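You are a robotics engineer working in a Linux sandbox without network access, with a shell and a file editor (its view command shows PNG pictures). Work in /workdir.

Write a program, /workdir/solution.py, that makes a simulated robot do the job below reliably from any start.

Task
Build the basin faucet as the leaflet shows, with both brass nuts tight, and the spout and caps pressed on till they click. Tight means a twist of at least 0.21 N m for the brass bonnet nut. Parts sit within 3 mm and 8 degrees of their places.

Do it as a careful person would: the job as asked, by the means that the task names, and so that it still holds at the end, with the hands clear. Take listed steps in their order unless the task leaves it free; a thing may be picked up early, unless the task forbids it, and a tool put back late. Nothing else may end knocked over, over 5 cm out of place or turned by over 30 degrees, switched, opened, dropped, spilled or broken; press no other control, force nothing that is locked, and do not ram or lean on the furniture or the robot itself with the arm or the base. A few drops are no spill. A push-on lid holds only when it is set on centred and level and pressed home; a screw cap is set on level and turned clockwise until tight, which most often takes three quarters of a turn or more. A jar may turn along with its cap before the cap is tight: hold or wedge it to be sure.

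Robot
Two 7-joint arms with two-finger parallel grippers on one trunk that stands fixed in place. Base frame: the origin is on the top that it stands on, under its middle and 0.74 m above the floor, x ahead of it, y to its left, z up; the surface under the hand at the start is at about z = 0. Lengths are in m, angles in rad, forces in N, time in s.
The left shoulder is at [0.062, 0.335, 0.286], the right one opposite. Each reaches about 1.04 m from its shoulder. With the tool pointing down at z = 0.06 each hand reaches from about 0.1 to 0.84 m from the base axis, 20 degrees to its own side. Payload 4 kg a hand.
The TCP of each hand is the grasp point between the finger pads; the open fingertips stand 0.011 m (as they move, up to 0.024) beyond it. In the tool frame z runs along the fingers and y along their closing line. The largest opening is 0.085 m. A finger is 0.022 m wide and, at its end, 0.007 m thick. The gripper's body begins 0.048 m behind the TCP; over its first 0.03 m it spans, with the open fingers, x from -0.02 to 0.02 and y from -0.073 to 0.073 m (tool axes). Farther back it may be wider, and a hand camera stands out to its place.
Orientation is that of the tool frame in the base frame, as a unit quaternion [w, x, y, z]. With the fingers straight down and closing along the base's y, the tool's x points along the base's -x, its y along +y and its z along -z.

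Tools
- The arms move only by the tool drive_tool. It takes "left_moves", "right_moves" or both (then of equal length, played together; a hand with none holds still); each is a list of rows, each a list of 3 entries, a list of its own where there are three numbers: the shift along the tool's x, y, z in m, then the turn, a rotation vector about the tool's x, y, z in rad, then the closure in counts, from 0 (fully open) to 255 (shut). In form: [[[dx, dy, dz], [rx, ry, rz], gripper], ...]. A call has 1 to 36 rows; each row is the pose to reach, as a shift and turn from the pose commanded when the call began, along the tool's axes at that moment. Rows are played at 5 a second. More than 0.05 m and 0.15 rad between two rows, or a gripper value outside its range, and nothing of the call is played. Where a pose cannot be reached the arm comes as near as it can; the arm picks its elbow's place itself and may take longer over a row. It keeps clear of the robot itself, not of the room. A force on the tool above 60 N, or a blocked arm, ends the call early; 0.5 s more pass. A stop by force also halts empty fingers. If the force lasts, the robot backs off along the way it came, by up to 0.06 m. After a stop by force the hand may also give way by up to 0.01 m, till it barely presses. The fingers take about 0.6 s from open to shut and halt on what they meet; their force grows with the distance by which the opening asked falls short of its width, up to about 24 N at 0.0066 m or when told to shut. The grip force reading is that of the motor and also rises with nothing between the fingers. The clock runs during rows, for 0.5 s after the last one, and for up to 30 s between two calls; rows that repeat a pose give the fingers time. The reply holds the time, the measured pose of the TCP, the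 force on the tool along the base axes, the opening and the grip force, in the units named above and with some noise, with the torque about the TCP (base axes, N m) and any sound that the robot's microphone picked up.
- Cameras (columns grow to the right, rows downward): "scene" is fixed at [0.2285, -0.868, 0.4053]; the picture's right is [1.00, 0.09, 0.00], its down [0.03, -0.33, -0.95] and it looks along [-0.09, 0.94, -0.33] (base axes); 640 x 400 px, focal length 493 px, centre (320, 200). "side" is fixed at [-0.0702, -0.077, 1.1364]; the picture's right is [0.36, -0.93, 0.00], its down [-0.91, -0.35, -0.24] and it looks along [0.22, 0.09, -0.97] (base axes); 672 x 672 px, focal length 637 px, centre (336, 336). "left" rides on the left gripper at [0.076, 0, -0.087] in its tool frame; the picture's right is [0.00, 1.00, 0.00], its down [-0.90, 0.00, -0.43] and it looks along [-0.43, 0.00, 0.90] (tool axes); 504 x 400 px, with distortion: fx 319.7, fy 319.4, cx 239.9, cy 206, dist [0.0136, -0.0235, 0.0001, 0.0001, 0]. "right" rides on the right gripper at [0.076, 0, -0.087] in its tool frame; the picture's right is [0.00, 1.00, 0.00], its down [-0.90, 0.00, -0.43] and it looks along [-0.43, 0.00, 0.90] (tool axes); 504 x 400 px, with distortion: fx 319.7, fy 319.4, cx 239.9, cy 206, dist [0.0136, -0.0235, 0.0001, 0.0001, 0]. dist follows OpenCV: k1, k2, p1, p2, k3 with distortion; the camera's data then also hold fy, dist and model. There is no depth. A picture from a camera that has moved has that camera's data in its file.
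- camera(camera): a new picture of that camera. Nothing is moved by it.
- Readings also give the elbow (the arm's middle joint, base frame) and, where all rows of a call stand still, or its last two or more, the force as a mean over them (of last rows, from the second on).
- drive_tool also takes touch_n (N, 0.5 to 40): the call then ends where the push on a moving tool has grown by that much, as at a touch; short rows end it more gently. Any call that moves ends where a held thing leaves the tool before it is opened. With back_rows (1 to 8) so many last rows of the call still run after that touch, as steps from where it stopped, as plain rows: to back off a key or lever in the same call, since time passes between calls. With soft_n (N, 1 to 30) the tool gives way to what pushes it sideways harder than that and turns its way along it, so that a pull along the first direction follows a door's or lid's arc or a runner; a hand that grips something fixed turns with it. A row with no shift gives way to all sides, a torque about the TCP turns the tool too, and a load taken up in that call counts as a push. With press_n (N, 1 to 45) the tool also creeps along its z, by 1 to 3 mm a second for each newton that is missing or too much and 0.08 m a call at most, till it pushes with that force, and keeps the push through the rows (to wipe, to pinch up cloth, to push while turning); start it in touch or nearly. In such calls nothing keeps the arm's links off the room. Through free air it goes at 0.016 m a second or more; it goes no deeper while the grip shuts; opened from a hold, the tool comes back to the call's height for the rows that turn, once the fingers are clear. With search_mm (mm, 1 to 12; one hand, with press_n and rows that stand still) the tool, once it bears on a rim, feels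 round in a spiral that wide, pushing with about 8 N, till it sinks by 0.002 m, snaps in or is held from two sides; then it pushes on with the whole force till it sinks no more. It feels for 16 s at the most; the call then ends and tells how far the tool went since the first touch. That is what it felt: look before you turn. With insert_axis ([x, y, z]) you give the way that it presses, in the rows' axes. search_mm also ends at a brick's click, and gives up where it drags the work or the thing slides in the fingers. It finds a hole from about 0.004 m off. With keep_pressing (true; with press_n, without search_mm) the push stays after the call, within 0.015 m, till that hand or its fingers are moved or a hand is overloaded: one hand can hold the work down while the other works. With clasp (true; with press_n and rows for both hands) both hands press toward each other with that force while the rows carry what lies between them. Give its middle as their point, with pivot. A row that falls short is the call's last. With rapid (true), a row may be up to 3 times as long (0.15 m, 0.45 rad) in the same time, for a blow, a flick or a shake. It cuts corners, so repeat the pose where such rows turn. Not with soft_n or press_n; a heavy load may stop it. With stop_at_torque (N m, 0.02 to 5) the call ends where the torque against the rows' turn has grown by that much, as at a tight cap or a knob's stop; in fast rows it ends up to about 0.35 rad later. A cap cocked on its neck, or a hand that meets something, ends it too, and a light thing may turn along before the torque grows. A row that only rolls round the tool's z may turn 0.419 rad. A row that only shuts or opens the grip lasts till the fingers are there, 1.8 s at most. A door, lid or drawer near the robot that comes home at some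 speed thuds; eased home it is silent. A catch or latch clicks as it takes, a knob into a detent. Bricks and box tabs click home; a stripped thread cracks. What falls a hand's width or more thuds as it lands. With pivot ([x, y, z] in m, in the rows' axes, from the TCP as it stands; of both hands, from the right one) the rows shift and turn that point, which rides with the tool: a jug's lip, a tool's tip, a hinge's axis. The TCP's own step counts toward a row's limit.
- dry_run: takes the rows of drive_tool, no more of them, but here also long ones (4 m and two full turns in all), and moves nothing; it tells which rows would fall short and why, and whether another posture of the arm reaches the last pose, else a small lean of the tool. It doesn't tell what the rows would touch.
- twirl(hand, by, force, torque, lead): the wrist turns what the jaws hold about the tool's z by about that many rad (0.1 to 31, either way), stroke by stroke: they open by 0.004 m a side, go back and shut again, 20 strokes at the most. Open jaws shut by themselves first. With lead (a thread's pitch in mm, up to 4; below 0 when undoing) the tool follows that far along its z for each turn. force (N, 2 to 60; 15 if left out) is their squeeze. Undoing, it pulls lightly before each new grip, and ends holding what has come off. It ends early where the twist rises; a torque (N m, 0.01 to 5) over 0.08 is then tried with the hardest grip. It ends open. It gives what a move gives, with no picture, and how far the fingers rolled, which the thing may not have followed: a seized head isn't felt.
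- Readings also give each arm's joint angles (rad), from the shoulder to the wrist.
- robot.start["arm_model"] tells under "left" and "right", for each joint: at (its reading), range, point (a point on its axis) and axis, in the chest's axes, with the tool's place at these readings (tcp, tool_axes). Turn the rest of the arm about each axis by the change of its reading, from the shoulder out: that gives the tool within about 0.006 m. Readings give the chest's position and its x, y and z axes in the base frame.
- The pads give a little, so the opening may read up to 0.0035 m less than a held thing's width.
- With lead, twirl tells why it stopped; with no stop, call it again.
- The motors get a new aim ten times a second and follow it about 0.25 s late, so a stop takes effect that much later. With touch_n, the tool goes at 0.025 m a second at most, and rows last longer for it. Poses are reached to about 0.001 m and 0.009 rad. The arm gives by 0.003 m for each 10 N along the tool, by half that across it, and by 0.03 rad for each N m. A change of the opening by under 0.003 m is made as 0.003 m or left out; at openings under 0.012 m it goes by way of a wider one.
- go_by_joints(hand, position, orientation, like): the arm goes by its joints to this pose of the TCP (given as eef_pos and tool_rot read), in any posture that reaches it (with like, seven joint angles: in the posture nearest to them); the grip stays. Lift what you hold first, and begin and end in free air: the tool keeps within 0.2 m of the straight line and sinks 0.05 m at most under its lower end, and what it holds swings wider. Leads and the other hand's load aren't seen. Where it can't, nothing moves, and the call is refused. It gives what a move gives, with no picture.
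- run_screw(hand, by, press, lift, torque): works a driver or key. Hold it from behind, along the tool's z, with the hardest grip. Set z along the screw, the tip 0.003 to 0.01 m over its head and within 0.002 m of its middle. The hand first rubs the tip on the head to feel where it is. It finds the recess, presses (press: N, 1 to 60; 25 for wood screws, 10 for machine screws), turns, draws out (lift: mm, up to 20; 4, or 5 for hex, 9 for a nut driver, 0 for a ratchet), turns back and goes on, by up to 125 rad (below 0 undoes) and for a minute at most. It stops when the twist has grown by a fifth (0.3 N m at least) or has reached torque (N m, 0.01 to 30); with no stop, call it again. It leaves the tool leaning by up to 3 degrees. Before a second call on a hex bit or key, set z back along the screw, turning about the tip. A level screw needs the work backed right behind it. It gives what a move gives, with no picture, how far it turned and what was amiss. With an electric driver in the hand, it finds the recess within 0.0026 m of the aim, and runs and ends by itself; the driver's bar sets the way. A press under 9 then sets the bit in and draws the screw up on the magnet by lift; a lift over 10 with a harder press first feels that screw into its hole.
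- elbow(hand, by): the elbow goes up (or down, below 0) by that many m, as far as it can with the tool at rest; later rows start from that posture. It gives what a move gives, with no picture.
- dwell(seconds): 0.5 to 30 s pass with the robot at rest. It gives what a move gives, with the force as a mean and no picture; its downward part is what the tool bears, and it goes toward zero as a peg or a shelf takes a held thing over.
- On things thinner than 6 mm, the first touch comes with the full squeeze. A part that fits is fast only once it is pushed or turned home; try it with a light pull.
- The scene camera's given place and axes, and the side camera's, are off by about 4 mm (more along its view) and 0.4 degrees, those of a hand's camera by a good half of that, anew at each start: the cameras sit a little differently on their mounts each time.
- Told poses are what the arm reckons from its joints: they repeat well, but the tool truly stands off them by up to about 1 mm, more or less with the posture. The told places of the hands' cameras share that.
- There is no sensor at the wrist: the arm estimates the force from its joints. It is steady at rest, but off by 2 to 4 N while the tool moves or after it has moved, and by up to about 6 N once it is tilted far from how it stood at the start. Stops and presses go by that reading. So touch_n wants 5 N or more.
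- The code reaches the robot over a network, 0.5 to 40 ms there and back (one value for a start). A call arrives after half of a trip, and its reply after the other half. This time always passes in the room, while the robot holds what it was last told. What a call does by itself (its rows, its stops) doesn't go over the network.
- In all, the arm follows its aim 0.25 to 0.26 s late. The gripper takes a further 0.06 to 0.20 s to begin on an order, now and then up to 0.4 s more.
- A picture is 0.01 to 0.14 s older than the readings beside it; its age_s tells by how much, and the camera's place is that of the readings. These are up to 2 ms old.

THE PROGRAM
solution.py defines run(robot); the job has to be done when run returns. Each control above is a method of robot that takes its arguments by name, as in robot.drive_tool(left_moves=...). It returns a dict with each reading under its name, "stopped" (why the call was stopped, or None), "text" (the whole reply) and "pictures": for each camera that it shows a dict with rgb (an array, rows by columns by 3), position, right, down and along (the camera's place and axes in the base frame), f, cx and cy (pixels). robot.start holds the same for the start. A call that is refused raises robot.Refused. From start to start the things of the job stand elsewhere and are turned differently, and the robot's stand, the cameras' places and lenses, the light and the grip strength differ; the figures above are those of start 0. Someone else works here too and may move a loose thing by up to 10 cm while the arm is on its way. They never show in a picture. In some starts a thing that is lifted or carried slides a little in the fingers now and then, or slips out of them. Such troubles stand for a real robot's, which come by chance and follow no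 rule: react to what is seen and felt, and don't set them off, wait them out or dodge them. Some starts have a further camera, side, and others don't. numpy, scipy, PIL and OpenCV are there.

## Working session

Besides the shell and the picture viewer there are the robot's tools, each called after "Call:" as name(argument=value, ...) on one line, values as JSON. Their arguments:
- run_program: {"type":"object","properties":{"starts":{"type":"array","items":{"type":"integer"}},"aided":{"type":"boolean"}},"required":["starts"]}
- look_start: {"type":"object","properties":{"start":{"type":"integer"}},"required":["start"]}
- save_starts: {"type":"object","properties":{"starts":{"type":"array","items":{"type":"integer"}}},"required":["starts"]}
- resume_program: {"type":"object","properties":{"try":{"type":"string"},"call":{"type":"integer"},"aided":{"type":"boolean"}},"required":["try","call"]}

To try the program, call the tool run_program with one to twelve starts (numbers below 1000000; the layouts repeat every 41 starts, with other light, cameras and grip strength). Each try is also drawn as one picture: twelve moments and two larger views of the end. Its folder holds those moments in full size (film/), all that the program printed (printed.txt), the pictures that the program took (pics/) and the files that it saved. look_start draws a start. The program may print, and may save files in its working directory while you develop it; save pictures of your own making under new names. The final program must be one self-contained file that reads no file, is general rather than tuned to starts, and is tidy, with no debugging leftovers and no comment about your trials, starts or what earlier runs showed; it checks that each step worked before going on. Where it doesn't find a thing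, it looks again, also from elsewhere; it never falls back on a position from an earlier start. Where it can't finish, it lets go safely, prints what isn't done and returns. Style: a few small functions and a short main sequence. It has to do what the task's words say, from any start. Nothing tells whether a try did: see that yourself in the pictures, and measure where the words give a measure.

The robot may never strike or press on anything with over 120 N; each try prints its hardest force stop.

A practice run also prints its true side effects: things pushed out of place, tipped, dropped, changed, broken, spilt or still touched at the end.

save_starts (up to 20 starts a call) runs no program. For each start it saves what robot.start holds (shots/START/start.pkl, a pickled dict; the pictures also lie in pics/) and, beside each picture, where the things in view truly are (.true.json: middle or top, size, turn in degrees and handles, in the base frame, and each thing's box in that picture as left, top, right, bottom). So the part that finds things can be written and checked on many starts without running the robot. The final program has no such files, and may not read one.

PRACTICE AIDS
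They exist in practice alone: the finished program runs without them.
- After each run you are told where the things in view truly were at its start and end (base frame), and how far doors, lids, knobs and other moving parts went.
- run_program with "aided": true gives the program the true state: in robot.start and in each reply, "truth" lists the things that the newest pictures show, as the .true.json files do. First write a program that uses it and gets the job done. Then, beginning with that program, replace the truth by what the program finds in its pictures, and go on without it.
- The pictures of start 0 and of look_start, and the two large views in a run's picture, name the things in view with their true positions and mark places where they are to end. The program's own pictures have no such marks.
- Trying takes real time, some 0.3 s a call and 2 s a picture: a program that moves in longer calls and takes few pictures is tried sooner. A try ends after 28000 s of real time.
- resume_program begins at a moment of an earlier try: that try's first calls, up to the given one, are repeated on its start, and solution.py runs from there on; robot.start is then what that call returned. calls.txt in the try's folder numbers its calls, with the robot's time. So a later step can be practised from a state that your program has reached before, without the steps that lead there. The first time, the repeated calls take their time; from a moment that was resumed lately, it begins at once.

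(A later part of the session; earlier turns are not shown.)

```bash
cd /workdir && cat src/c_arm.py src/d_vision.py
```

```text
# ---------------------------------------------------------------- arms

class Arm:
    """One arm with its gripper and its camera."""

    def __init__(self, robot, side):
        self.robot, self.side, self.closure, self.clicked, self.stopped = robot, side, 0, False, ""
        self.load = None  # the part in the fingers, with its pose in the tool frame
        self.hold = None  # how the fingers go for a part, till they let go
        start, model = robot.start, robot.start["arm_model"][side]
        chest = pose_of_axes(start["chest position"], *start["chest axes"])
        self.at, self.limits = np.array(model["at"]), np.array(model["range"])
        self.pivots = carry(chest, np.array(model["point"]))
        self.axes = unit(np.array(model["axis"])) @ chest[:3, :3].T
        self.tool_at = chest @ pose_of_axes(model["tcp"], *model["tool_axes"])
        self.upright, joints = self.chain(np.zeros(7))
        self.shoulder = np.array([*joints[0, :2], joints[1, 2]])
        self.lengths = np.diff([*joints[1::2, 2], self.upright[2, 3]])
        self.signs = np.array([np.sign((turn_of(self.chain(step)[0] @ inverse(self.upright))).sum())
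                               for step in 0.1 * np.eye(7)])
        self.mirror = np.array([1, np.sign(self.shoulder[1]), 1])
        self.rest = self.chain(np.array([-0.15 * self.mirror[1], -0.1, 0, 0.7, 0, 1.1, 0]) * self.signs)[0]
        self.foot = [Turned("", [(50, 0), (50, 350)], 0, self.shoulder * (1, 1, 0) / MM)]
        self.column = [Turned("", [(50, -120), (100, -70), (100, 500)], 0, self.shoulder / MM)]  # for hands to shun
        self.read(start)
        self.aim = self.tool  # the pose last commanded
        self.mount = inverse(self.tool) @ camera_pose(start["pictures"][side])
        self.table_tint = np.array([-0.14, -0.19, 4.9], np.float32)

    def read(self, reply):
        w, x, y, z = reply[self.side + "_tool_rot"]
        self.tool = pose(reply[self.side + "_eef_pos"], Rotation.from_quat([x, y, z, w]).as_rotvec())
        self.angles = np.array(reply[self.side + "_joint angles"])
        self.opening = reply[self.side + "_opening"]

    def call(self, control, aim, **arguments):
        """Calls a control that is to take the hand to aim; tells whether something stopped it."""
        reply = control(**arguments)
        self.read(reply)
        self.stopped = stopped = reply["stopped"] or ""
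        self.aim = aim if alike(self.tool, aim, 1.3 * MM, 0.02) and not stopped else self.tool
        self.clicked |= "heard: snap" in reply["text"]
        if self.load and self.opening / MM < max(self.hold.width - self.hold.squeeze, 1.5) + 1:
            self.lose_load()
        return stopped and "left the tool" not in stopped

    def lose_load(self):
        load, self.load = self.load, None
        raise Slipped(f"the fingers don't hold the {load.kind.name}")

    def expect(self, tool, distance=3.5 * MM):
        if not alike(self.tool, tool, distance, 0.05):
            raise Trouble(f"the {self.side} hand stopped short")

    def chain(self, angles):
        """The tool's pose and the places of the joints."""
        T, joints = np.eye(4), []
        for pivot, axis, angle in zip(self.pivots, self.axes, angles - self.at):
            joints.append(carry(T, pivot))
            T = T @ pose(pivot, axis * angle) @ pose(-pivot)
        return T @ self.tool_at, np.array(joints)

    def posture(self, tool):
        """Joint angles within their ranges that give this pose, or None."""
        angles = self.solve(tool)
        return angles if angles is not None and self.leeway(angles) > 0.04 else None

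    def posture_near(self, tool):
        """The joint angles after a short straight move to this pose, or None."""
        before, after = self.solve(self.aim), self.solve(tool)
        if before is not None and after is not None:
            angles = self.angles + wrapped(after - before)
            return angles if self.leeway(angles) > 0 else None

    def solve(self, tool):
        """Joint angles with the elbow on top that give this pose, or None."""
        upper, lower, hand = self.lengths
        wrist = tool[:3, 3] - hand * tool[:3, 2] - self.shoulder
        aside = self.upright[1, 3] - self.shoulder[1]
        out = np.sqrt(max(wrist[:2] @ wrist[:2] - aside ** 2, 1e-6))
        cosine = (out ** 2 + wrist[2] ** 2 - upper ** 2 - lower ** 2) / (2 * upper * lower)
        if abs(cosine) > 0.98:
            return None
        heading, bend = bearing(wrist) - np.arctan2(aside, out), np.arccos(cosine)
        lean = np.arctan2(out, wrist[2]) - np.arctan2(lower * np.sin(bend), upper + lower * np.cos(bend))
        R = (inverse(pose(turn=heading * Z) @ pose(turn=(lean + bend) * Y)) @ tool)[:3, :3] @ self.upright[:3, :3].T
        roll, pitch, spin = bearing(R[:, 2]), np.arccos(np.clip(R[2, 2], -1, 1)), np.arctan2(R[2, 1], -R[2, 0])
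        if abs(roll) > 2:
            roll, pitch, spin = roll + np.pi, -pitch, spin + np.pi
        return wrapped(np.array([heading, lean, 0, bend, roll, pitch, spin])) * self.signs

    def leeway(self, angles):
        return np.minimum(angles - self.limits[:, 0], self.limits[:, 1] - angles).min()

    def swing(self, tool, angles):
        """Goes to a pose by the joints, in halves where that way is much bowed, and straight where it is refused."""
        half = (self.angles + angles) / 2
        halfway = self.chain(half)[0]
        if np.linalg.norm((halfway - (self.tool + tool) / 2)[:3, 3]) < 0.14:
            x, y, z, w = Rotation.from_matrix(tool[:3, :3]).as_quat()
            with contextlib.suppress(self.robot.Refused):
                self.call(self.robot.go_by_joints, tool, hand=self.side, position=tool[:3, 3].tolist(),
                          orientation=[w, x, y, z], like=angles.tolist())
                return self.expect(tool, 12 * MM)
        if abs(angles - half).max() < 0.15:
            return self.reach(tool)
        self.swing(halfway, half)
        self.swing(tool, angles)

    def move(self, tool, step=0.03, rows=1, **options):
        """Goes straight toward a pose, by so many m a row."""
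        change = inverse(self.aim) @ tool
        shift, turn = change[:3, 3], turn_of(change)
        count = min(int(max(np.linalg.norm(shift) / step, np.linalg.norm(turn) / 0.12)) + rows, 36)
        moves = [[(shift * k).tolist(), (turn * k).tolist(), self.closure] for k in np.arange(1, count + 1) / count]
        return self.call(self.robot.drive_tool, tool, **{self.side + "_moves": moves}, **options)

    def stay(self, rows, **options):
        return self.move(self.aim, rows=rows, **options)

    def reach(self, tool, **options):
        """Goes straight to a pose, and makes sure that it got there."""
        for _ in range(2):
            if alike(self.aim, tool, 0.05 * MM, 0.001) or self.move(tool, **options):
                break
        self.expect(tool)

    def centre_load(self, goal):
        """Creeps till the held part stands right over the goal."""
        for _ in range(5):
            if apart(self.tool @ self.load.pose, goal) > 0.2 * MM:
                self.move(shifted(self.aim, (goal - self.tool @ self.load.pose)[:3, 3] * (0.8, 0.8, 0)), rows=2)

    def pushing(self, force):
        """The options of a move that pushes straight down."""
        return {"press_n": force, "insert_axis": (-self.tool[2, :3]).tolist()}

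    def set_fingers(self, opening):
        closure, self.closure = self.closure, int(np.clip(round((FULL_OPENING - opening) * 3000), 0, 255))
        if closure != self.closure:
            self.stay(1)
            self.stay(2)

    def look(self):
        self.call(self.robot.dwell, self.aim, seconds=0.5)
        return View(self.robot.camera(camera=self.side)["pictures"][self.side], self.tool, self)

    def aimed(self, eye, target, right):
        """The pose of the tool in which its camera looks from eye at target."""
        along = unit(np.subtract(target, eye))
        down = unit(np.cross(along, right))
        return pose_of_axes(eye, np.cross(down, along), down, along) @ inverse(self.mount)


# ---------------------------------------------------------------- pictures

PAINTS = ["table", "chrome", "mirror", "black", "white", "red", "blue", "brass"]
GROUNDS = {"table": 1, "brass": 0.8, "black": 0.7, "chrome": 0.6}  # what a thing may be seen against; wood counts as brass


def camera_pose(picture):
    return pose_of_axes(picture["position"], picture["right"], picture["down"], picture["along"])


def ramp(value, zero, one):
    return np.clip((value - zero) / (one - zero), 0, 1)


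def tints(rgb):
    """Redness, blueness and lightness of each pixel."""
    r, g, b = cv2.split(np.log(cv2.GaussianBlur(rgb.astype(np.float32), (0, 0), 0.45) + 10))
    return np.dstack([r - g, b - g, (r + g + b) / 3])


def paint_shares(tint, glare):
    """How well each pixel fits each of PAINTS, from its tints measured against the table's."""
    red, blue, light = cv2.split(tint)
    table = ramp(np.hypot(red, blue), 0.1, 0.055) * ramp(light, -1.1, -0.8)
    grey = ramp(red, 0.05, 0.09) * ramp(red, 0.33, 0.25) * ramp(abs(blue - 0.07), 0.22, 0.13)
    reddish = ramp(red + 0.7 * np.minimum(blue, 0), 0.25, 0.4)
    brass = np.maximum(ramp(blue, -0.08, -0.22), ramp(red, 0.27, 0.35) * ramp(blue, 0, -0.07)) * (1 - reddish)
    black = ramp(light, -0.4, -0.7) * ramp(np.hypot(red - 0.2, blue), 0.45, 0.3)
    return np.dstack([table, grey, np.maximum(grey, table), black, grey * ramp(light, 0, 0.2), reddish,
                      ramp(blue - red, 0.04, 0.2) * ramp(blue, 0.08, 0.16), np.maximum(brass, 0.8 * glare)])


def edge_field(rgb):
    """The cosine and sine of twice the direction of the edge at each pixel, by its strength."""
    image = cv2.GaussianBlur(rgb.astype(np.float32), (0, 0), 0.7)
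    dx, dy = (cv2.Sobel(image, -1, *order, scale=1 / 8) for order in ((1, 0), (0, 1)))
    field = np.dstack([(dx * dx - dy * dy).sum(axis=2), (2 * dx * dy).sum(axis=2)])
    energy = (dx * dx + dy * dy).sum(axis=2, keepdims=True)
    return field / (energy + 0.6 * cv2.GaussianBlur(energy, (0, 0), 2.5)[..., None] + 20)


class View:
    """A picture from a hand's camera, with its paints and edges."""

    def __init__(self, picture, tool, arm):
        self.arm, self.tool, self.opening = arm, tool, arm.opening
        self.lens = np.array([[picture["f"], 0, picture["cx"]],
                              [0, picture.get("fy", picture["f"]), picture["cy"]], [0, 0, 1]])
        self.size = picture["rgb"].shape[1::-1]
        maps = cv2.initUndistortRectifyMap(self.lens, np.array(picture.get("dist", [0] * 5), float), None,
                                           self.lens, self.size, cv2.CV_32FC1)
        self.rgb = cv2.remap(picture["rgb"], *maps, cv2.INTER_CUBIC, borderMode=cv2.BORDER_REPLICATE)
        tint = tints(self.rgb)
        green = (tint[..., 0] < 0.06) & (tint[..., :2].sum(axis=2) < -0.13) & (tint[..., 2] > 4)
        if green.mean() > 0.04:
            arm.table_tint = np.median(tint[green], axis=0)
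        self.paints = (paint_shares(tint - arm.table_tint, ramp(self.rgb[..., 0] / 255, 0.92, 0.98)) * 255).astype(np.uint8)
        self.edges = edge_field(self.rgb).astype(np.float16)
        self.clear = ~self.silhouette(placed(fingers(self.opening), tool), 5)
        self.clear[[0, 1, -2, -1]] = self.clear[:, [0, 1, -2, -1]] = False

    @property
    def camera(self):
        return self.tool @ self.arm.mount

    def pixels(self, points):
        p = carry(inverse(self.camera), points) @ self.lens.T
        return p[..., :2] / np.maximum(p[..., 2:], 1e-3)

    def cells(self, points):
        """Rows and columns of the points in the picture, or of its nearest border."""
        pixels = np.rint(np.clip(self.pixels(points), 0, np.subtract(self.size, 1))).astype(int)
        return pixels[..., 1], pixels[..., 0]

    def silhouette(self, shape, grow):
        mask = np.zeros(self.size[::-1], np.uint8)
        for solid in shape:
            pixels = self.pixels(next(edges_of([solid], self.camera[:3, 3], 2 * MM)))
            cv2.fillConvexPoly(mask, cv2.convexHull(np.rint(pixels.clip(-4000, 4000)).astype(np.int32)), 1)
        return cv2.dilate(mask, np.ones((2 * grow + 1,) * 2, np.uint8)) > 0

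    def edge_gaps(self, pixels, normals, reach):
        """How far the likeliest edge lies from each pixel along its normal, and its worth."""
        steps = np.arange(-reach - 1, reach + 1.1, 0.25)
        line = (pixels[:, None] + steps[:, None] * normals[:, None]).astype(np.float32)
        image = cv2.GaussianBlur(self.rgb.astype(np.float32), (0, 0), 0.6)
        profile = cv2.remap(image, line, None, cv2.INTER_CUBIC, borderMode=cv2.BORDER_REPLICATE)
        slope = np.linalg.norm(profile[:, 4:] - profile[:, :-4], axis=2)
        before, at, after, steps = slope[:, :-2], slope[:, 1:-1], slope[:, 2:], steps[3:-3]
        liking = np.sqrt(at) * np.exp(-(steps / reach) ** 2) * (at >= before) * (at >= after)
        best = np.arange(len(pixels)), liking.argmax(axis=1)
        gaps = steps[best[1]] + 0.125 * ((before - after) / np.minimum(before - 2 * at + after, -1e-6))[best]
        return gaps, (liking[best] > 0) * at[best] ** 2 / (at[best] ** 2 + 100)


# ---------------------------------------------------------------- matching models to pictures

class Sight:
    """What should show of a shape in one view: edges, paints, and the table around it."""

    def __init__(self, view, shape, screens=(), held=False):
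        self.view, eye = view, view.camera[:3, 3]
        pixel = np.linalg.norm(shape[0].frame[:3, 3] - eye) / view.lens[0, 0]
        self.screens = [*shape, *screens, *(placed(fingers(view.opening), view.tool) if held else [])]
        self.held = held
        points, ways = edges_of(shape, eye, max(1.5 * pixel, 1.2 * MM))
        seen = self.showing(points)
        self.rim, ways = points[seen], ways[seen]
        self.normals = unit(view.pixels(self.rim + 1e-4 * ways) - view.pixels(self.rim)) @ [[0, 1], [-1, 0]]
        step = max(1.5 * pixel, 2 * MM, np.ptp(points, axis=0).max() / 30)
        skin, normals, paints = skin_of(shape, step)
        facing = (normals * unit(eye - skin)).sum(axis=1)
        seen = facing > 0.15
        self.share = view.clear[view.cells(skin[seen])].mean()
        seen[seen] = self.showing(skin[seen])
        mirrors_table = (2 * facing * normals[:, 2] - unit(eye - skin)[:, 2] < 0.1) & (paints == "chrome")
        self.skin, weights = skin[seen], (facing * np.where(mirrors_table, 0.2, 1))[seen]
        self.paints = [PAINTS.index(paint) for paint in np.where(mirrors_table, "mirror", paints)[seen]]
        self.weights = weights[:, None] * (paints[seen, None] == np.unique(paints))
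        out = unit(np.cross(ways, eye - self.rim)) * (2 * MM + 2 * pixel)
        around = np.vstack([self.rim[::2] + out[::2], self.rim[::2] - out[::2]])
        self.grounds = np.array([GROUNDS.get(paint, 0) * (paint not in paints) for paint in PAINTS]) / 255
        self.around = around[(view.clear & ~view.silhouette(shape, 1))[view.cells(around)] & (not held)]

    def showing(self, points):
        rows, columns = self.view.cells(points)
        seen = (rows < self.view.size[1] - 2) if self.held else self.view.clear[rows, columns]
        seen[seen] = in_sight(self.screens, points[seen], self.view.camera[:3, 3])
        return seen

    def rate(self, moves):
        """How well edges, paints and surroundings fit after each of the moves (poses)."""
        def cells(points):
            return self.view.cells(points @ moves[:, :3, :3].transpose(0, 2, 1) + moves[:, None, :3, 3])
        nx, ny = self.normals.T
        edges = self.view.edges[cells(self.rim)] * np.column_stack([nx * nx - ny * ny, 2 * nx * ny])
        areas = self.weights.sum(axis=0) + 0.5
        paints = self.view.paints[(*cells(self.skin), self.paints)] @ self.weights / 255 / areas
        paints = np.exp(np.log(paints + 0.01) @ np.sqrt(areas) / np.sqrt(areas).sum())
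        around = (self.view.paints[cells(self.around)] * self.grounds).max(axis=2).sum(axis=1)
        return np.column_stack([edges.sum(axis=(1, 2)) / (len(self.rim) + 1), paints, around / (len(self.around) + 0.5)])


def adjust(sights, moves, count, reaches):
    """The amounts, each likely within 1, whose moves(amounts) lay each sight's edges on the picture's."""
    amounts = np.zeros(count)
    for reach in reaches:
        weight, pull = np.eye(count), -amounts
        for sight, now, *tries in zip(sights, *(moves(amounts + d) for d in [0, *np.eye(count) / 100])):
            if len(sight.rim):
                pixels = sight.view.pixels(carry(now, sight.rim))
                gaps, worth = sight.view.edge_gaps(pixels, sight.normals, reach)
                slopes = 100 * np.array([((sight.view.pixels(carry(move, sight.rim)) - pixels) * sight.normals)
                                         .sum(axis=1) for move in tries])
                worth = worth / (1 + (gaps / (0.35 * reach)) ** 2) ** 2
                weight, pull = weight + slopes * worth @ slopes.T, pull + slopes * worth @ gaps
        amounts = amounts + np.linalg.solve(weight, pull)
    return amounts


def play(shift, turn=(0, 0, 0), axes=np.eye(4)):
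    """Likely errors of a pose along (mm) and about (degrees) three axes, one to a row."""
    return np.diag([*np.multiply(shift, MM), *np.radians(turn)]) @ np.kron(np.eye(2), axes[:3, :3].T)


def refine(views, shape, T, slack, reaches=(2, 1.5, 1.5), about=None, **sight):
    """The pose near T at which a shape's edges fit best."""
    sights = [Sight(view, placed(shape, T), **sight) for view in views]
    amounts = adjust(sights, lambda a: [nudged(T, a @ slack, about) @ inverse(T)] * len(sights), 6, reaches)
    return nudged(T, amounts @ slack, about)


def match(views, shape, T, slack, rounds, about=None, **sight):
    """The pose near T at which a shape fits best, found by ever closer tries, and its marks."""
    dice, about = np.random.default_rng(0), T[:3, 3] if about is None else about
    for scale in [*0.6 ** np.arange(rounds), 0]:
        changes = dice.normal(size=(160 if scale else 1, 6)) * scale @ slack
        sights = [Sight(view, placed(shape, T), **sight) for view in views]
        moves = pose(about) @ poses(changes[:, :3], changes[:, 3:]) @ pose(-about)
        marks = sum((sight.rate(moves) * sight.share for sight in sights), 0 * changes[:, :3])
        best = changes[np.argsort(-marks.sum(axis=1))[:4]].mean(axis=0)
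        T, about = nudged(T, best, about), about + best[:3]
    return T, marks[0] / max(sum(sight.share for sight in sights), 0.6)


def rating(views, shape, T, **sight):
    return match(views, shape, T, np.eye(6), 0, **sight)[1]


def calibrate_on_fingers(arm, views):
    """Shifts the camera on its mount till the pads show where they are."""
    across = np.arange(-7.8, 7.9, 0.6) * MM
    shifts = np.array(list(itertools.product(across, across, np.arange(-11, 11.1) * MM)))
    moves, fit = poses(shifts, 0 * shifts), 0
    for view in {round(view.opening, 2): view for view in views}.values():
        sight = Sight(view, placed(pad_marks(view.opening), view.tool), held=True)
        fit += np.hstack([sight.rate(view.tool @ some @ inverse(view.tool))[:, 0] for some in np.array_split(moves, 30)])
    arm.mount = inverse(moves[fit.argmax()]) @ arm.mount
    return fit.max()


def calibrate(arms, views, body):
    """Fits both cameras' mounts and the body's pose to the pads and the body in all views."""
    pads = [Sight(view, placed(pad_marks(view.opening), view.tool), held=True) for view in views]
    bodies = [Sight(view, placed(BODY, body)) for view in views]
    slack = {arm: play((2,) * 3, (0.3,) * 3) for arm in arms}
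    lay = play((5, 5, 0.3), (0.02, 0.02, 1))

    def fitted(amounts):
        mounts = {arm: arm.mount @ nudged(np.eye(4), a @ slack[arm]) for arm, a in zip(arms, amounts.reshape(3, 6))}
        return mounts, nudged(body, amounts[12:] @ lay)

    def moves(amounts):
        mounts, found = fitted(amounts)
        seeming = [view.camera @ inverse(view.tool @ mounts[view.arm]) for view in views]
        return seeming + [move @ found @ inverse(body) for move in seeming]

    mounts, found = fitted(adjust(pads + bodies, moves, 18, (4, 4, 3, 3, 2, 2, 1.5, 1.5)))
    for arm in arms:
        arm.mount = mounts[arm]
    return found
```

```bash
cd /workdir && cat src/e_finding.py src/f_planning.py
```

```text
# ---------------------------------------------------------------- finding things on the table

class Plan:
    """A rectangle of the table as seen from straight above, in square cells."""

    def __init__(self, low, high, cell):
        self.low, self.cell = np.array(low[:2]), cell
        self.size = np.rint((high[:2] - self.low) / cell).astype(int)

    def cells(self, points):
        return tuple(np.rint(np.clip((points[:, :2] - self.low) / self.cell, 0, self.size - 1)).astype(int).T)

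    def places(self, cells):
        return np.column_stack([self.low + self.cell * np.column_stack(cells), 0 * cells[0]])

    def widened(self, image, by):
        return cv2.dilate(image, cv2.getStructuringElement(cv2.MORPH_ELLIPSE, (2 * round(by / self.cell) + 1,) * 2))

    def drawn(self, view, image, height):
        """An image over a view, laid on the level plane at that height."""
        plane = [[0, self.cell, self.low[0]], [self.cell, 0, self.low[1]], [0, 0, height], [0, 0, 1]]
        return cv2.warpPerspective(np.uint8(image * view.clear), view.lens @ inverse(view.camera)[:3] @ plane,
                                   self.size[::-1].tolist(), flags=cv2.WARP_INVERSE_MAP | cv2.INTER_LINEAR)

    def share(self, views, paint, height):
        """How well a paint fits at that height, as a mean of the views."""
        total = sum(self.drawn(view, view.paints[..., PAINTS.index(paint)], height) / 255 for view in views)
        return np.float32(total / (0.25 + sum(self.drawn(view, 1, height) for view in views)))


ROOM = Plan((-0.2, -0.95), (1.2, 0.95), 2 * MM)
FAINT = 0.12  # the mark under which a sighting counts for nothing


def likely_poses(views, plan, shape, lay, yaws, count):
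    """Where a shape, laid so and turned by one of the yaws, fits the plan views best."""
    skin, normals, paints = skin_of(placed(shape, lay), 1.5 * MM)
    top = (normals[:, 2] > 0.5) & in_sight(placed(shape, lay), skin, 9 * Z)
    patches = {paint: skin[top & (paints == paint)] for paint in set(paints[top])}
    shares = {paint: plan.share(views, paint, patch[:, 2].mean()) for paint, patch in patches.items()}
    grounds = [worth * plan.share(views, paint, skin[top, 2].mean()) for paint, worth in GROUNDS.items() if paint not in paints]
    bulky = plan.widened(1 - plan.widened(np.uint8(grounds[0] > 0.5), 0.06), 0.065)
    half = np.full(2, plan.cell * (np.linalg.norm(skin[:, :2], axis=1).max() // plan.cell + 6))
    window, peaks = Plan(-half, half, plan.cell), []
    for yaw in yaws:
        fit, whole = 1, np.zeros(window.size, np.float32)
        for paint, patch in patches.items():
            stencil = 0 * whole
            stencil[window.cells(carry(pose(turn=yaw * Z), patch))] = 1
            fit, whole = fit * cv2.filter2D(shares[paint], -1, stencil / stencil.sum()), np.maximum(whole, stencil)
        ring = plan.widened(whole, 12 * MM) - plan.widened(whole, 3 * MM)
        fit *= cv2.filter2D(np.max(grounds, axis=0), -1, ring / ring.sum()) ** 2 * (1 - bulky)
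        cells = np.nonzero((fit >= cv2.dilate(fit, np.ones((15, 15)))) & (fit > max(0.005, fit.max() / 4)))
        peaks += [(fit, yaw, place) for fit, place in zip(fit[cells], plan.places(cells))]
    kept = []
    for _, yaw, place in sorted(peaks, key=lambda peak: -peak[0])[:200]:
        if all(np.linalg.norm(place - other) > 0.7 * half[0] or abs(wrapped(yaw - turned)) > 2 for turned, other in kept):
            kept.append((yaw, place))
    return [pose(place, yaw * Z) @ lay for yaw, place in kept[:count]]


def best_views(views, points):
    showing = [view for view in views if view.clear[view.cells(points)].mean() > 0.4]
    return sorted(showing, key=lambda view: np.linalg.norm(view.camera[:3, 3] - points.mean(axis=0)))[:3]


def lays_of(kind, disturbed):
    """How a kind of thing may rest, with its middle over the origin, and the yaws to try for each."""
    for tilt in kind.tilts if disturbed or kind is SPOUT else kind.tilts[:1]:
        T = pose(turn=np.radians(tilt) * X)
        yield (grounded(kind, shifted(T, -middle_of(placed(kind.shape, T)))),
               np.radians(ROUND if tilt % 180 else kind.yaws))


def sighted(views, kind, T, close=False):
    """The part that a thing of this kind near T turns out to be in the views, with its mark."""
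    shape, middle = kind.shape, middle_of(placed(kind.shape, T))
    views = best_views(views, hull_of(placed(shape, T)))
    lying, propped = abs(T[2, 2]) < 0.7, int(kind is SPOUT)  # the spout may lean on something
    turns = np.array([8 * propped, 8 * propped, 7 * (lying or len(kind.yaws) > 1)])
    T = match(views, shape, T, play((4, 4, 5 * propped), turns), 5 if turns.any() else 3, middle)[0]
    T = refine(views, shape, T, play((1, 1, propped or close and len(views) > 1), turns / 6), about=middle)
    if kind in CARTRIDGES and not lying:
        spun = [T @ pose(turn=spin * Z) for spin in np.radians(range(-42, 43, 6))]
        T = max(spun, key=lambda T: rating(views, shape, T)[0])
    edges, paints, around = rating(views, shape, T)
    return Part(kind, T, (edges + 0.3) * paints * around ** 2)


def standing_rod(views, hole, close=False):
    """The rod as it leans against the rim of a hole, by where its knob is seen."""
    knob = sighted(views, KNOB, hole, close)
    aside = (knob.pose - hole)[:3, 3] * (1, 1, 0)
    lean = max(np.linalg.norm(aside) - 0.9 * MM, 0) / (82 * MM) * np.cross(Z, unit(aside))
    return Part(ROD, nudged(knob.pose, np.array([0, 0, 0, *lean]), middle_of(knob.solids)), knob.mark)


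def overlap(a, b):
    """Whether much of one of two shapes lies within the other."""
    return any(inside(one, next(skin_of(other, 6 * MM)), 4 * MM).mean() > 0.4 for one, other in ((a, b), (b, a)))


def find_parts(views, plan, kinds, known, disturbed):
    """The parts of these kinds that fit the views best, where no known shapes are; the disturbed may lie any way."""
    sightings = [sighted(views, kind, T) for kind in dict.fromkeys(kinds)
                 for lay, yaws in lays_of(kind, kind in disturbed)
                 for T in likely_poses(views, plan, kind.shape, lay, yaws, 2 + 2 * kinds.count(kind))]
    places = []
    for part in sorted(sightings, key=lambda part: -part.mark):
        if part.mark > FAINT and not any(overlap(part.solids, shape) for shape in known):
            near = [place for place in places if apart(place[0].pose, part.pose) < 0.2]
            same = next((place for place in near if overlap(part.solids, place[0].solids)), None)
            places.append([part]) if same is None else same.append(part)
    choices = [[next((part for part in place if part.kind is kind), Part(kind, None)) for place in places] for kind in kinds]
    worth = np.reshape([max(part.mark - FAINT, 0) for row in choices for part in row], (len(kinds), len(places)))
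    return [choices[i][j] for i, j in zip(*linear_sum_assignment(-worth)) if worth[i, j]]


def find_body(views):
    """The body's pose, from its size, its edges and its red and blue dots."""
    blobs = cv2.erode(np.uint8(ROOM.share(views, "table", 0.01) < 0.5), np.ones((29, 29)))
    _, labels, stats, _ = cv2.connectedComponentsWithStats(blobs)
    found = []
    for label in np.flatnonzero(abs(stats[:, cv2.CC_STAT_AREA] - 5000) < 4000):
        middle, sides, degrees = cv2.minAreaRect(ROOM.places(np.nonzero(labels == label))[:, :2].astype(np.float32))
        near = best_views(views, np.array([[*middle, 0]]))
        for yaw in np.radians(degrees + 90 * (sides[0] > sides[1]) + np.array([0, 180])):
            T, marks = match(near, BODY, pose((*middle, 0), yaw * Z) @ pose(8 * MM * X), play((12, 12, 0), (0, 0, 4)), 5)
            found.append((marks[0] + match(near, DOTS, T, play((2, 2, 0)), 1)[1][1], T))
    if not any(mark > 0.6 for mark, _ in found):
        raise Trouble("the faucet's body isn't seen")
    return max(found, key=lambda fit: fit[0])[1]


def carve(views, known, back):
    """How high other things than the known may stand on each cell: up to where a view sees the table behind.

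    The leaflet leans the way of back, and what lies beyond the table's edge counts as wall.
    """
    def covered(height):
        return np.max([ROOM.drawn(view, view.paints[..., 0], height) for view in views], axis=0) < 150

    hidden = [np.uint8(view.silhouette([solid for shape in known for solid in shape], 4)) for view in views]
    explained, open_to_view = (np.max([ROOM.drawn(view, mask == wanted, 0) for view, mask in zip(views, hidden)], axis=0)
                               for wanted in (1, 0))
    ground = np.uint8(covered(3 * MM) & (explained <= open_to_view))
    leaflet = ROOM.widened(np.uint8(cv2.blur(ROOM.share(views, "chrome", 0.05), (41, 41)) > 0.5), 0.05)
    heights, standing = np.zeros(ROOM.size, np.float32), ground
    for height in np.arange(0.012, 0.3, 0.012):
        heights[standing > 0] = height
        foot = np.roll(ground, np.rint(back[:2] * height / 1.45 / ROOM.cell).astype(int), axis=(0, 1))
        standing = standing & covered(height) & (foot | ~leaflet)
    _, labels, stats, _ = cv2.connectedComponentsWithStats(cv2.erode(1 - ground, np.ones((5, 5))))
    outline = cv2.convexHull(cv2.findNonZero(np.uint8(labels == 1 + stats[1:, cv2.CC_STAT_AREA].argmax())))
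    heights[ROOM.widened(cv2.fillConvexPoly(0 * ground, outline, 1), 0.02) == 0] = 2
    heights[:ROOM.cells(np.zeros((1, 3)))[0][0]] = 0.1
    return heights


# ---------------------------------------------------------------- planning moves

STAND_OFF = pose(-0.09 * Z)  # from a grip to where the hand's camera looks at it
LIFT = 0.04  # of a part off the table
OVER_TABLE = 1.2 * MM  # where the fingertips stay
HAND_POINTS = next(skin_of(HAND, 10 * MM))
LINK_RING = 0.045 * np.vstack([np.eye(3), -np.eye(3)])


@functools.cache
def finger_points(opening):
    points, normals, _ = skin_of(fingers(opening), 3 * MM)
    return points[normals[:, 2] > -0.5]


def wide_points(arm):
    """Points on an arm's fingers and on what they hold, in the tool frame."""
    load = [next(skin_of(arm.load.solids, 6 * MM))] if arm.load else []
    return np.vstack([finger_points(round(arm.opening, 3))[::5], *load])


def relief(shapes):
    """The heights of some shapes over the cells of the room."""
    heights = np.zeros(ROOM.size, np.float32)
    for hull in sorted((hull_of([solid]) for shape in shapes for solid in shape), key=lambda hull: hull[:, 2].max()):
        cv2.fillConvexPoly(heights, cv2.convexHull(np.column_stack(ROOM.cells(hull)[::-1])), hull[:, 2].max())
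    return heights


class Clearance:
    """What the arms have to keep clear of."""

    def __init__(self, bench, without=None):
        self.near = np.maximum(bench.other_things, relief(bench.shapes(without)))
        self.far = ROOM.widened(self.near, 12 * MM)
        self.columns, self.failed = [solid for arm in bench.arms for solid in arm.column], bench.failed

    @staticmethod
    def under(heights, points, margin):
        return np.count_nonzero(points[:, 2] < heights[ROOM.cells(points)] + margin)

    def allows(self, arm, angles, more=np.empty((0, 3))):
        """Whether the hand, the arm and more points of the tool frame stay well clear in a posture."""
        tool, joints = arm.chain(angles)
        links = (np.linspace(joints[3], joints[5], 9)[:, None] + LINK_RING).reshape(-1, 3)
        points = carry(tool, np.vstack([HAND_POINTS, more]))
        return not self.under(self.far, np.vstack([points, links]), 8 * MM) and not inside(self.columns, points).any()

    def cost(self, arm, tool, opening, lift=LIFT):
        """How awkward a pose of the hand is; infinite where it or the ways out of it aren't free."""
        points = carry(tool, finger_points(opening))
        if self.under(self.near, points, -MM):
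            return np.inf
        postures = [arm.posture(T) for T in (tool, tool @ STAND_OFF, shifted(tool, lift * Z))]
        if any(angles is None or not self.allows(arm, angles) for angles in postures):
            return np.inf
        strain = max(max(0.35 - arm.leeway(q), 0.7 - abs(q[3]), 0.25 - abs(q[5]), 0) for q in postures)
        crowding = self.under(self.far, points, 0.8 * MM) / 400
        failures = sum(alike(tool, T, 0.02, 0.5) for T in self.failed)
        journey = abs(postures[0] - arm.angles).sum()
        return 1.5 * angle_between(tool[:3, 2], -Z) + strain + crowding + failures / 2 + journey / 100

    def fitting(self, arm, kind, T, slant, lift=0.1):
        """The free grips at a slant for fitting a part that is at T, after their costs."""
        level = [grip for grip in fitting_grips(kind, slant) if abs((T @ grip)[2, 1]) < 0.14 and (T @ grip)[2, 2] < 0]
        return [(self.cost(arm, T @ grip, kind.holds[0].wide_open, lift), grip) for grip in level]

    def picks(self, arms, part):
        """All the ways to lift a part off the table (arm, hold and grip), after their costs."""
        return [(self.cost(arm, part.pose @ grip, hold.wide_open), arm, hold, grip)
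                for hold, lean in itertools.product(part.kind.holds, slants(48))
                for grip in grips_of(part.kind, hold, part.pose, lean, OVER_TABLE) for arm in arms]


def grips_of(kind, hold, T, lean, floor):
    """Poses of the tool, in the frame of a part at T, that pinch it with level pads and lean by so many degrees.

    Where the pads would reach below the floor, the pinched point moves toward their lower corner.
    """
    point, lean, width = carry(T, hold.height * MM * Z), np.radians(lean), hold.width * MM
    share = min((point[2] - floor) / MM / (11 * abs(np.sin(lean)) + hold.depth * np.cos(lean)), 1)
    tips = np.array([11 * (1 - share) * np.sign(lean), 0, share * hold.depth]) * MM
    coming = np.vstack([finger_points(hold.wide_open), HAND_POINTS])
    for spin in np.radians(hold.spins):
        across = (T @ pose(turn=spin * Z))[:3, 1]
        if abs(across[2]) < 0.14:
            down = unit(across[2] * across - Z)
            grip = (inverse(T) @ pose_of_axes(point, np.cross(across, down), across, down)
                    @ pose(turn=lean * Y) @ pose(tips - fingertip(width) * Z))
            if not (inside(kind.shape, carry(grip, coming), 1.5 * MM).any()
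                    or inside(kind.shape, carry(grip, finger_points(width)), -MM).any()):
                yield grip


@functools.cache
def fitting_grips(kind, slant):
    hold = kind.holds[0]
    return list(grips_of(kind, hold, np.eye(4), slant, (hold.height - hold.depth) * MM))


def slants(most):
    return sorted(range(-most, most + 1, 8), key=abs)


def cheapest(options, count=1):
    """The cheapest of some options that begin with their costs, leaving out the impossible."""
    return sorted((option for option in options if option[0] < np.inf), key=lambda option: option[0])[:count]


@dataclass
class Way:
    """How a part is taken, and where that takes it."""
    arm: Arm
    hold: Hold
    grip: np.ndarray
    goal: np.ndarray
    final: bool = True
    taker: "Way" = None  # how the other hand takes it over there


def direct_way(bench, part, goal):
    """The best way to take a part to the goal in one grip, or None."""
    clearance, kind, least, best = Clearance(bench, part), part.kind, np.inf, None
    for slant, arm in itertools.product(slants(kind.slant), bench.arms):
        if 1.5 * abs(np.radians(slant)) < least:
            for cost, grip in cheapest(clearance.fitting(arm, kind, part.pose, slant, LIFT)):
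                for more, end in cheapest(clearance.fitting(arm, kind, goal, slant)):
                    if cost + more < least:
                        least, best = cost + more, Way(arm, kind.holds[0], grip, goal @ end @ inverse(grip))
    return best


def way_by_table(bench, part, goal, tilt, stops):
    """A way to set a part down at that tilt, at a free place from which it gets to the goal; or None."""
    if stops and tilt in part.kind.tilts:
        clearance = Clearance(bench, part)
        places = free_places(clearance)
        for _, arm, hold, grip in cheapest(clearance.picks(bench.arms, part), 500):
            for _, T in cheapest(landings(clearance, arm, part.kind, hold, grip, places, tilt, 11), 3):
                if choose_way(bench, Part(part.kind, settled(part.kind, T)), goal, stops - 1):
                    return Way(arm, hold, grip, T, False)


def free_places(clearance):
    """Places on the bare table between the arms, the roomiest first."""
    room = cv2.distanceTransform(np.uint8(clearance.near == 0), cv2.DIST_L2, 5) * ROOM.cell
    places = np.array(list(itertools.product(np.arange(0.2, 0.62, 0.02), np.arange(-0.3, 0.31, 0.02), [0])))
    worth = np.minimum(room[ROOM.cells(places)], 0.07) - 0.1 * np.linalg.norm(places - 0.38 * X, axis=1)
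    kept = []
    for place in places[np.argsort(-worth)[:120]]:
        if all(np.linalg.norm(place - other) > 0.07 for other in kept):
            kept.append(place)
    return kept[:6]


def landings(clearance, arm, kind, hold, grip, places, tilt, tolerance):
    """Poses, after their costs, in which a held part can be let go on the table within some degrees of a tilt."""
    for lean in np.radians(slants(56)):
        T = grounded(kind, pose(turn=(np.pi + lean) * Y) @ inverse(grip))
        drop = max(OVER_TABLE - carry(T @ grip, finger_points(hold.width * MM))[:, 2].min(), 0)
        T, askew = shifted(T, drop * Z - middle_of(placed(kind.shape, T)) * (1, 1, 0)), abs(tilt_of(T) - abs(tilt))
        if askew < tolerance and drop < 6 * MM:
            points = hull_of(placed(kind.shape, T))
            for (rank, place), yaw in itertools.product(enumerate(places), np.radians(ROUND[::2])):
                there = pose(place, yaw * Z)
                if not clearance.far[ROOM.cells(carry(there, points))].any():
                    cost = clearance.cost(arm, there @ T @ grip, hold.wide_open)
                    yield cost + askew / 20 + drop / (5 * MM) + rank / 20, there @ T


def way_by_both_hands(bench, part, goal):
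    """A way to lift a part with one hand and to pass it to the other, which can take it to the goal; or None."""
    clearance, kind, options = Clearance(bench, part), part.kind, []
    coming = np.vstack([finger_points(kind.holds[0].wide_open), HAND_POINTS])
    for giver, taker in itertools.permutations(bench.arms):
        picks = cheapest(clearance.picks([giver], part), 40)
        puts = [put for slant in slants(kind.slant) for put in cheapest(clearance.fitting(taker, kind, goal, slant))]
        for (cost, _, hold, pick), (more, put) in itertools.product(picks, puts):
            if not inside(placed(HAND + fingers(hold.wide_open), pick), carry(put, coming), 3 * MM).any():
                options.append((cost + more, giver, hold, pick, Way(taker, kind.holds[0], put, goal)))
    for _, giver, hold, pick, way in cheapest(options, 12):
        for _, place in cheapest(meeting_places(clearance, giver, pick, way.arm, way.grip)):
            return Way(giver, hold, pick, place, False, way)


def meeting_places(clearance, giver, pick, taker, put):
    """Poses in the air, after their costs, where both hands can hold a part, each coming from its own side."""
    across = unit(put[:3, 2] - pick[:3, 2]) * giver.mirror[1]
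    up = -unit(put[:3, 2] + pick[:3, 2] - 1e-3 * (put[:3, 0] + pick[:3, 0]))
    part = inverse(pose_of_axes(0 * Z, np.cross(across, up), across, up))
    for x, z, pitch, yaw in itertools.product((0.36, 0.46), (0.25, 0.33), (0, -0.4, -0.8), (0, -0.4, 0.4)):
        place = pose((x, 0, z), yaw * Z) @ pose(turn=pitch * Y) @ part
        costs = [clearance.cost(arm, place @ grip, FULL_OPENING, 0.1) for arm, grip in ((giver, pick), (taker, put))]
        yield sum(costs) + abs(yaw), place


def choose_way(bench, part, goal, stops=2):
    """The simplest way for a part toward the goal, with so many stops on the table at most; or None."""
    way = (direct_way(bench, part, goal) or way_by_table(bench, part, goal, 0, stops)
           or way_by_both_hands(bench, part, goal))
    for tilt in filter(None, part.kind.tilts):
        way = way or way_by_table(bench, part, goal, tilt, stops)
    return way


def travel(bench, arm, tool):
    """Takes a hand to a pose by the lowest free way, with the other one out of it if that is empty."""
    for other in bench.arms:
        if other is not arm and tool is not arm.rest and not other.load:
            if not alike(other.tool, other.rest, 0.02, 0.1):
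                travel(bench, other, other.rest)
    if alike(arm.aim, tool, 5 * MM, 0.05):
        return arm.reach(tool)
    clearance, points, heights = Clearance(bench), wide_points(arm), np.arange(0, 0.3, 0.03)
    for back, lift, rise in sorted(itertools.product((0, 0.065), heights, heights), key=sum):
        first, last = shifted(arm.aim, lift * Z) @ pose(-back * Z), shifted(tool, rise * Z)
        start, end = arm.posture_near(first) if back or lift else arm.angles, arm.posture(last)
        if start is None or end is None or not clearance.allows(arm, end):
            continue
        way = np.linspace(start, end, int(abs(end - start).max() / 0.04) + 3)[1:-1]
        if all(clearance.allows(arm, angles, points) for angles in way[np.argsort(np.arange(len(way)) % 5)]):
            arm.reach(first)
            arm.swing(last, end)
            return arm.reach(tool)
    raise Trouble(f"the {arm.side} arm has no free way")


def look_twice(bench, arm):
    """Views with the wrist turned aside, where it is free to turn, and then from where the hand is."""
    here, clearance, points, views = arm.aim, Clearance(bench), wide_points(arm), []
    for turn in np.radians([90, -90, 55, -55]):
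        sweep = arm.angles + np.outer(np.linspace(0.1, 1, 8) * turn, np.eye(7)[6] * arm.signs)
        if not views and arm.leeway(sweep) > 0.04 and all(clearance.allows(arm, angles, points) for angles in sweep):
            arm.reach(here @ pose(turn=turn * Z))
            views.append(arm.look())
    arm.reach(here)
    return [*views, arm.look()]
```

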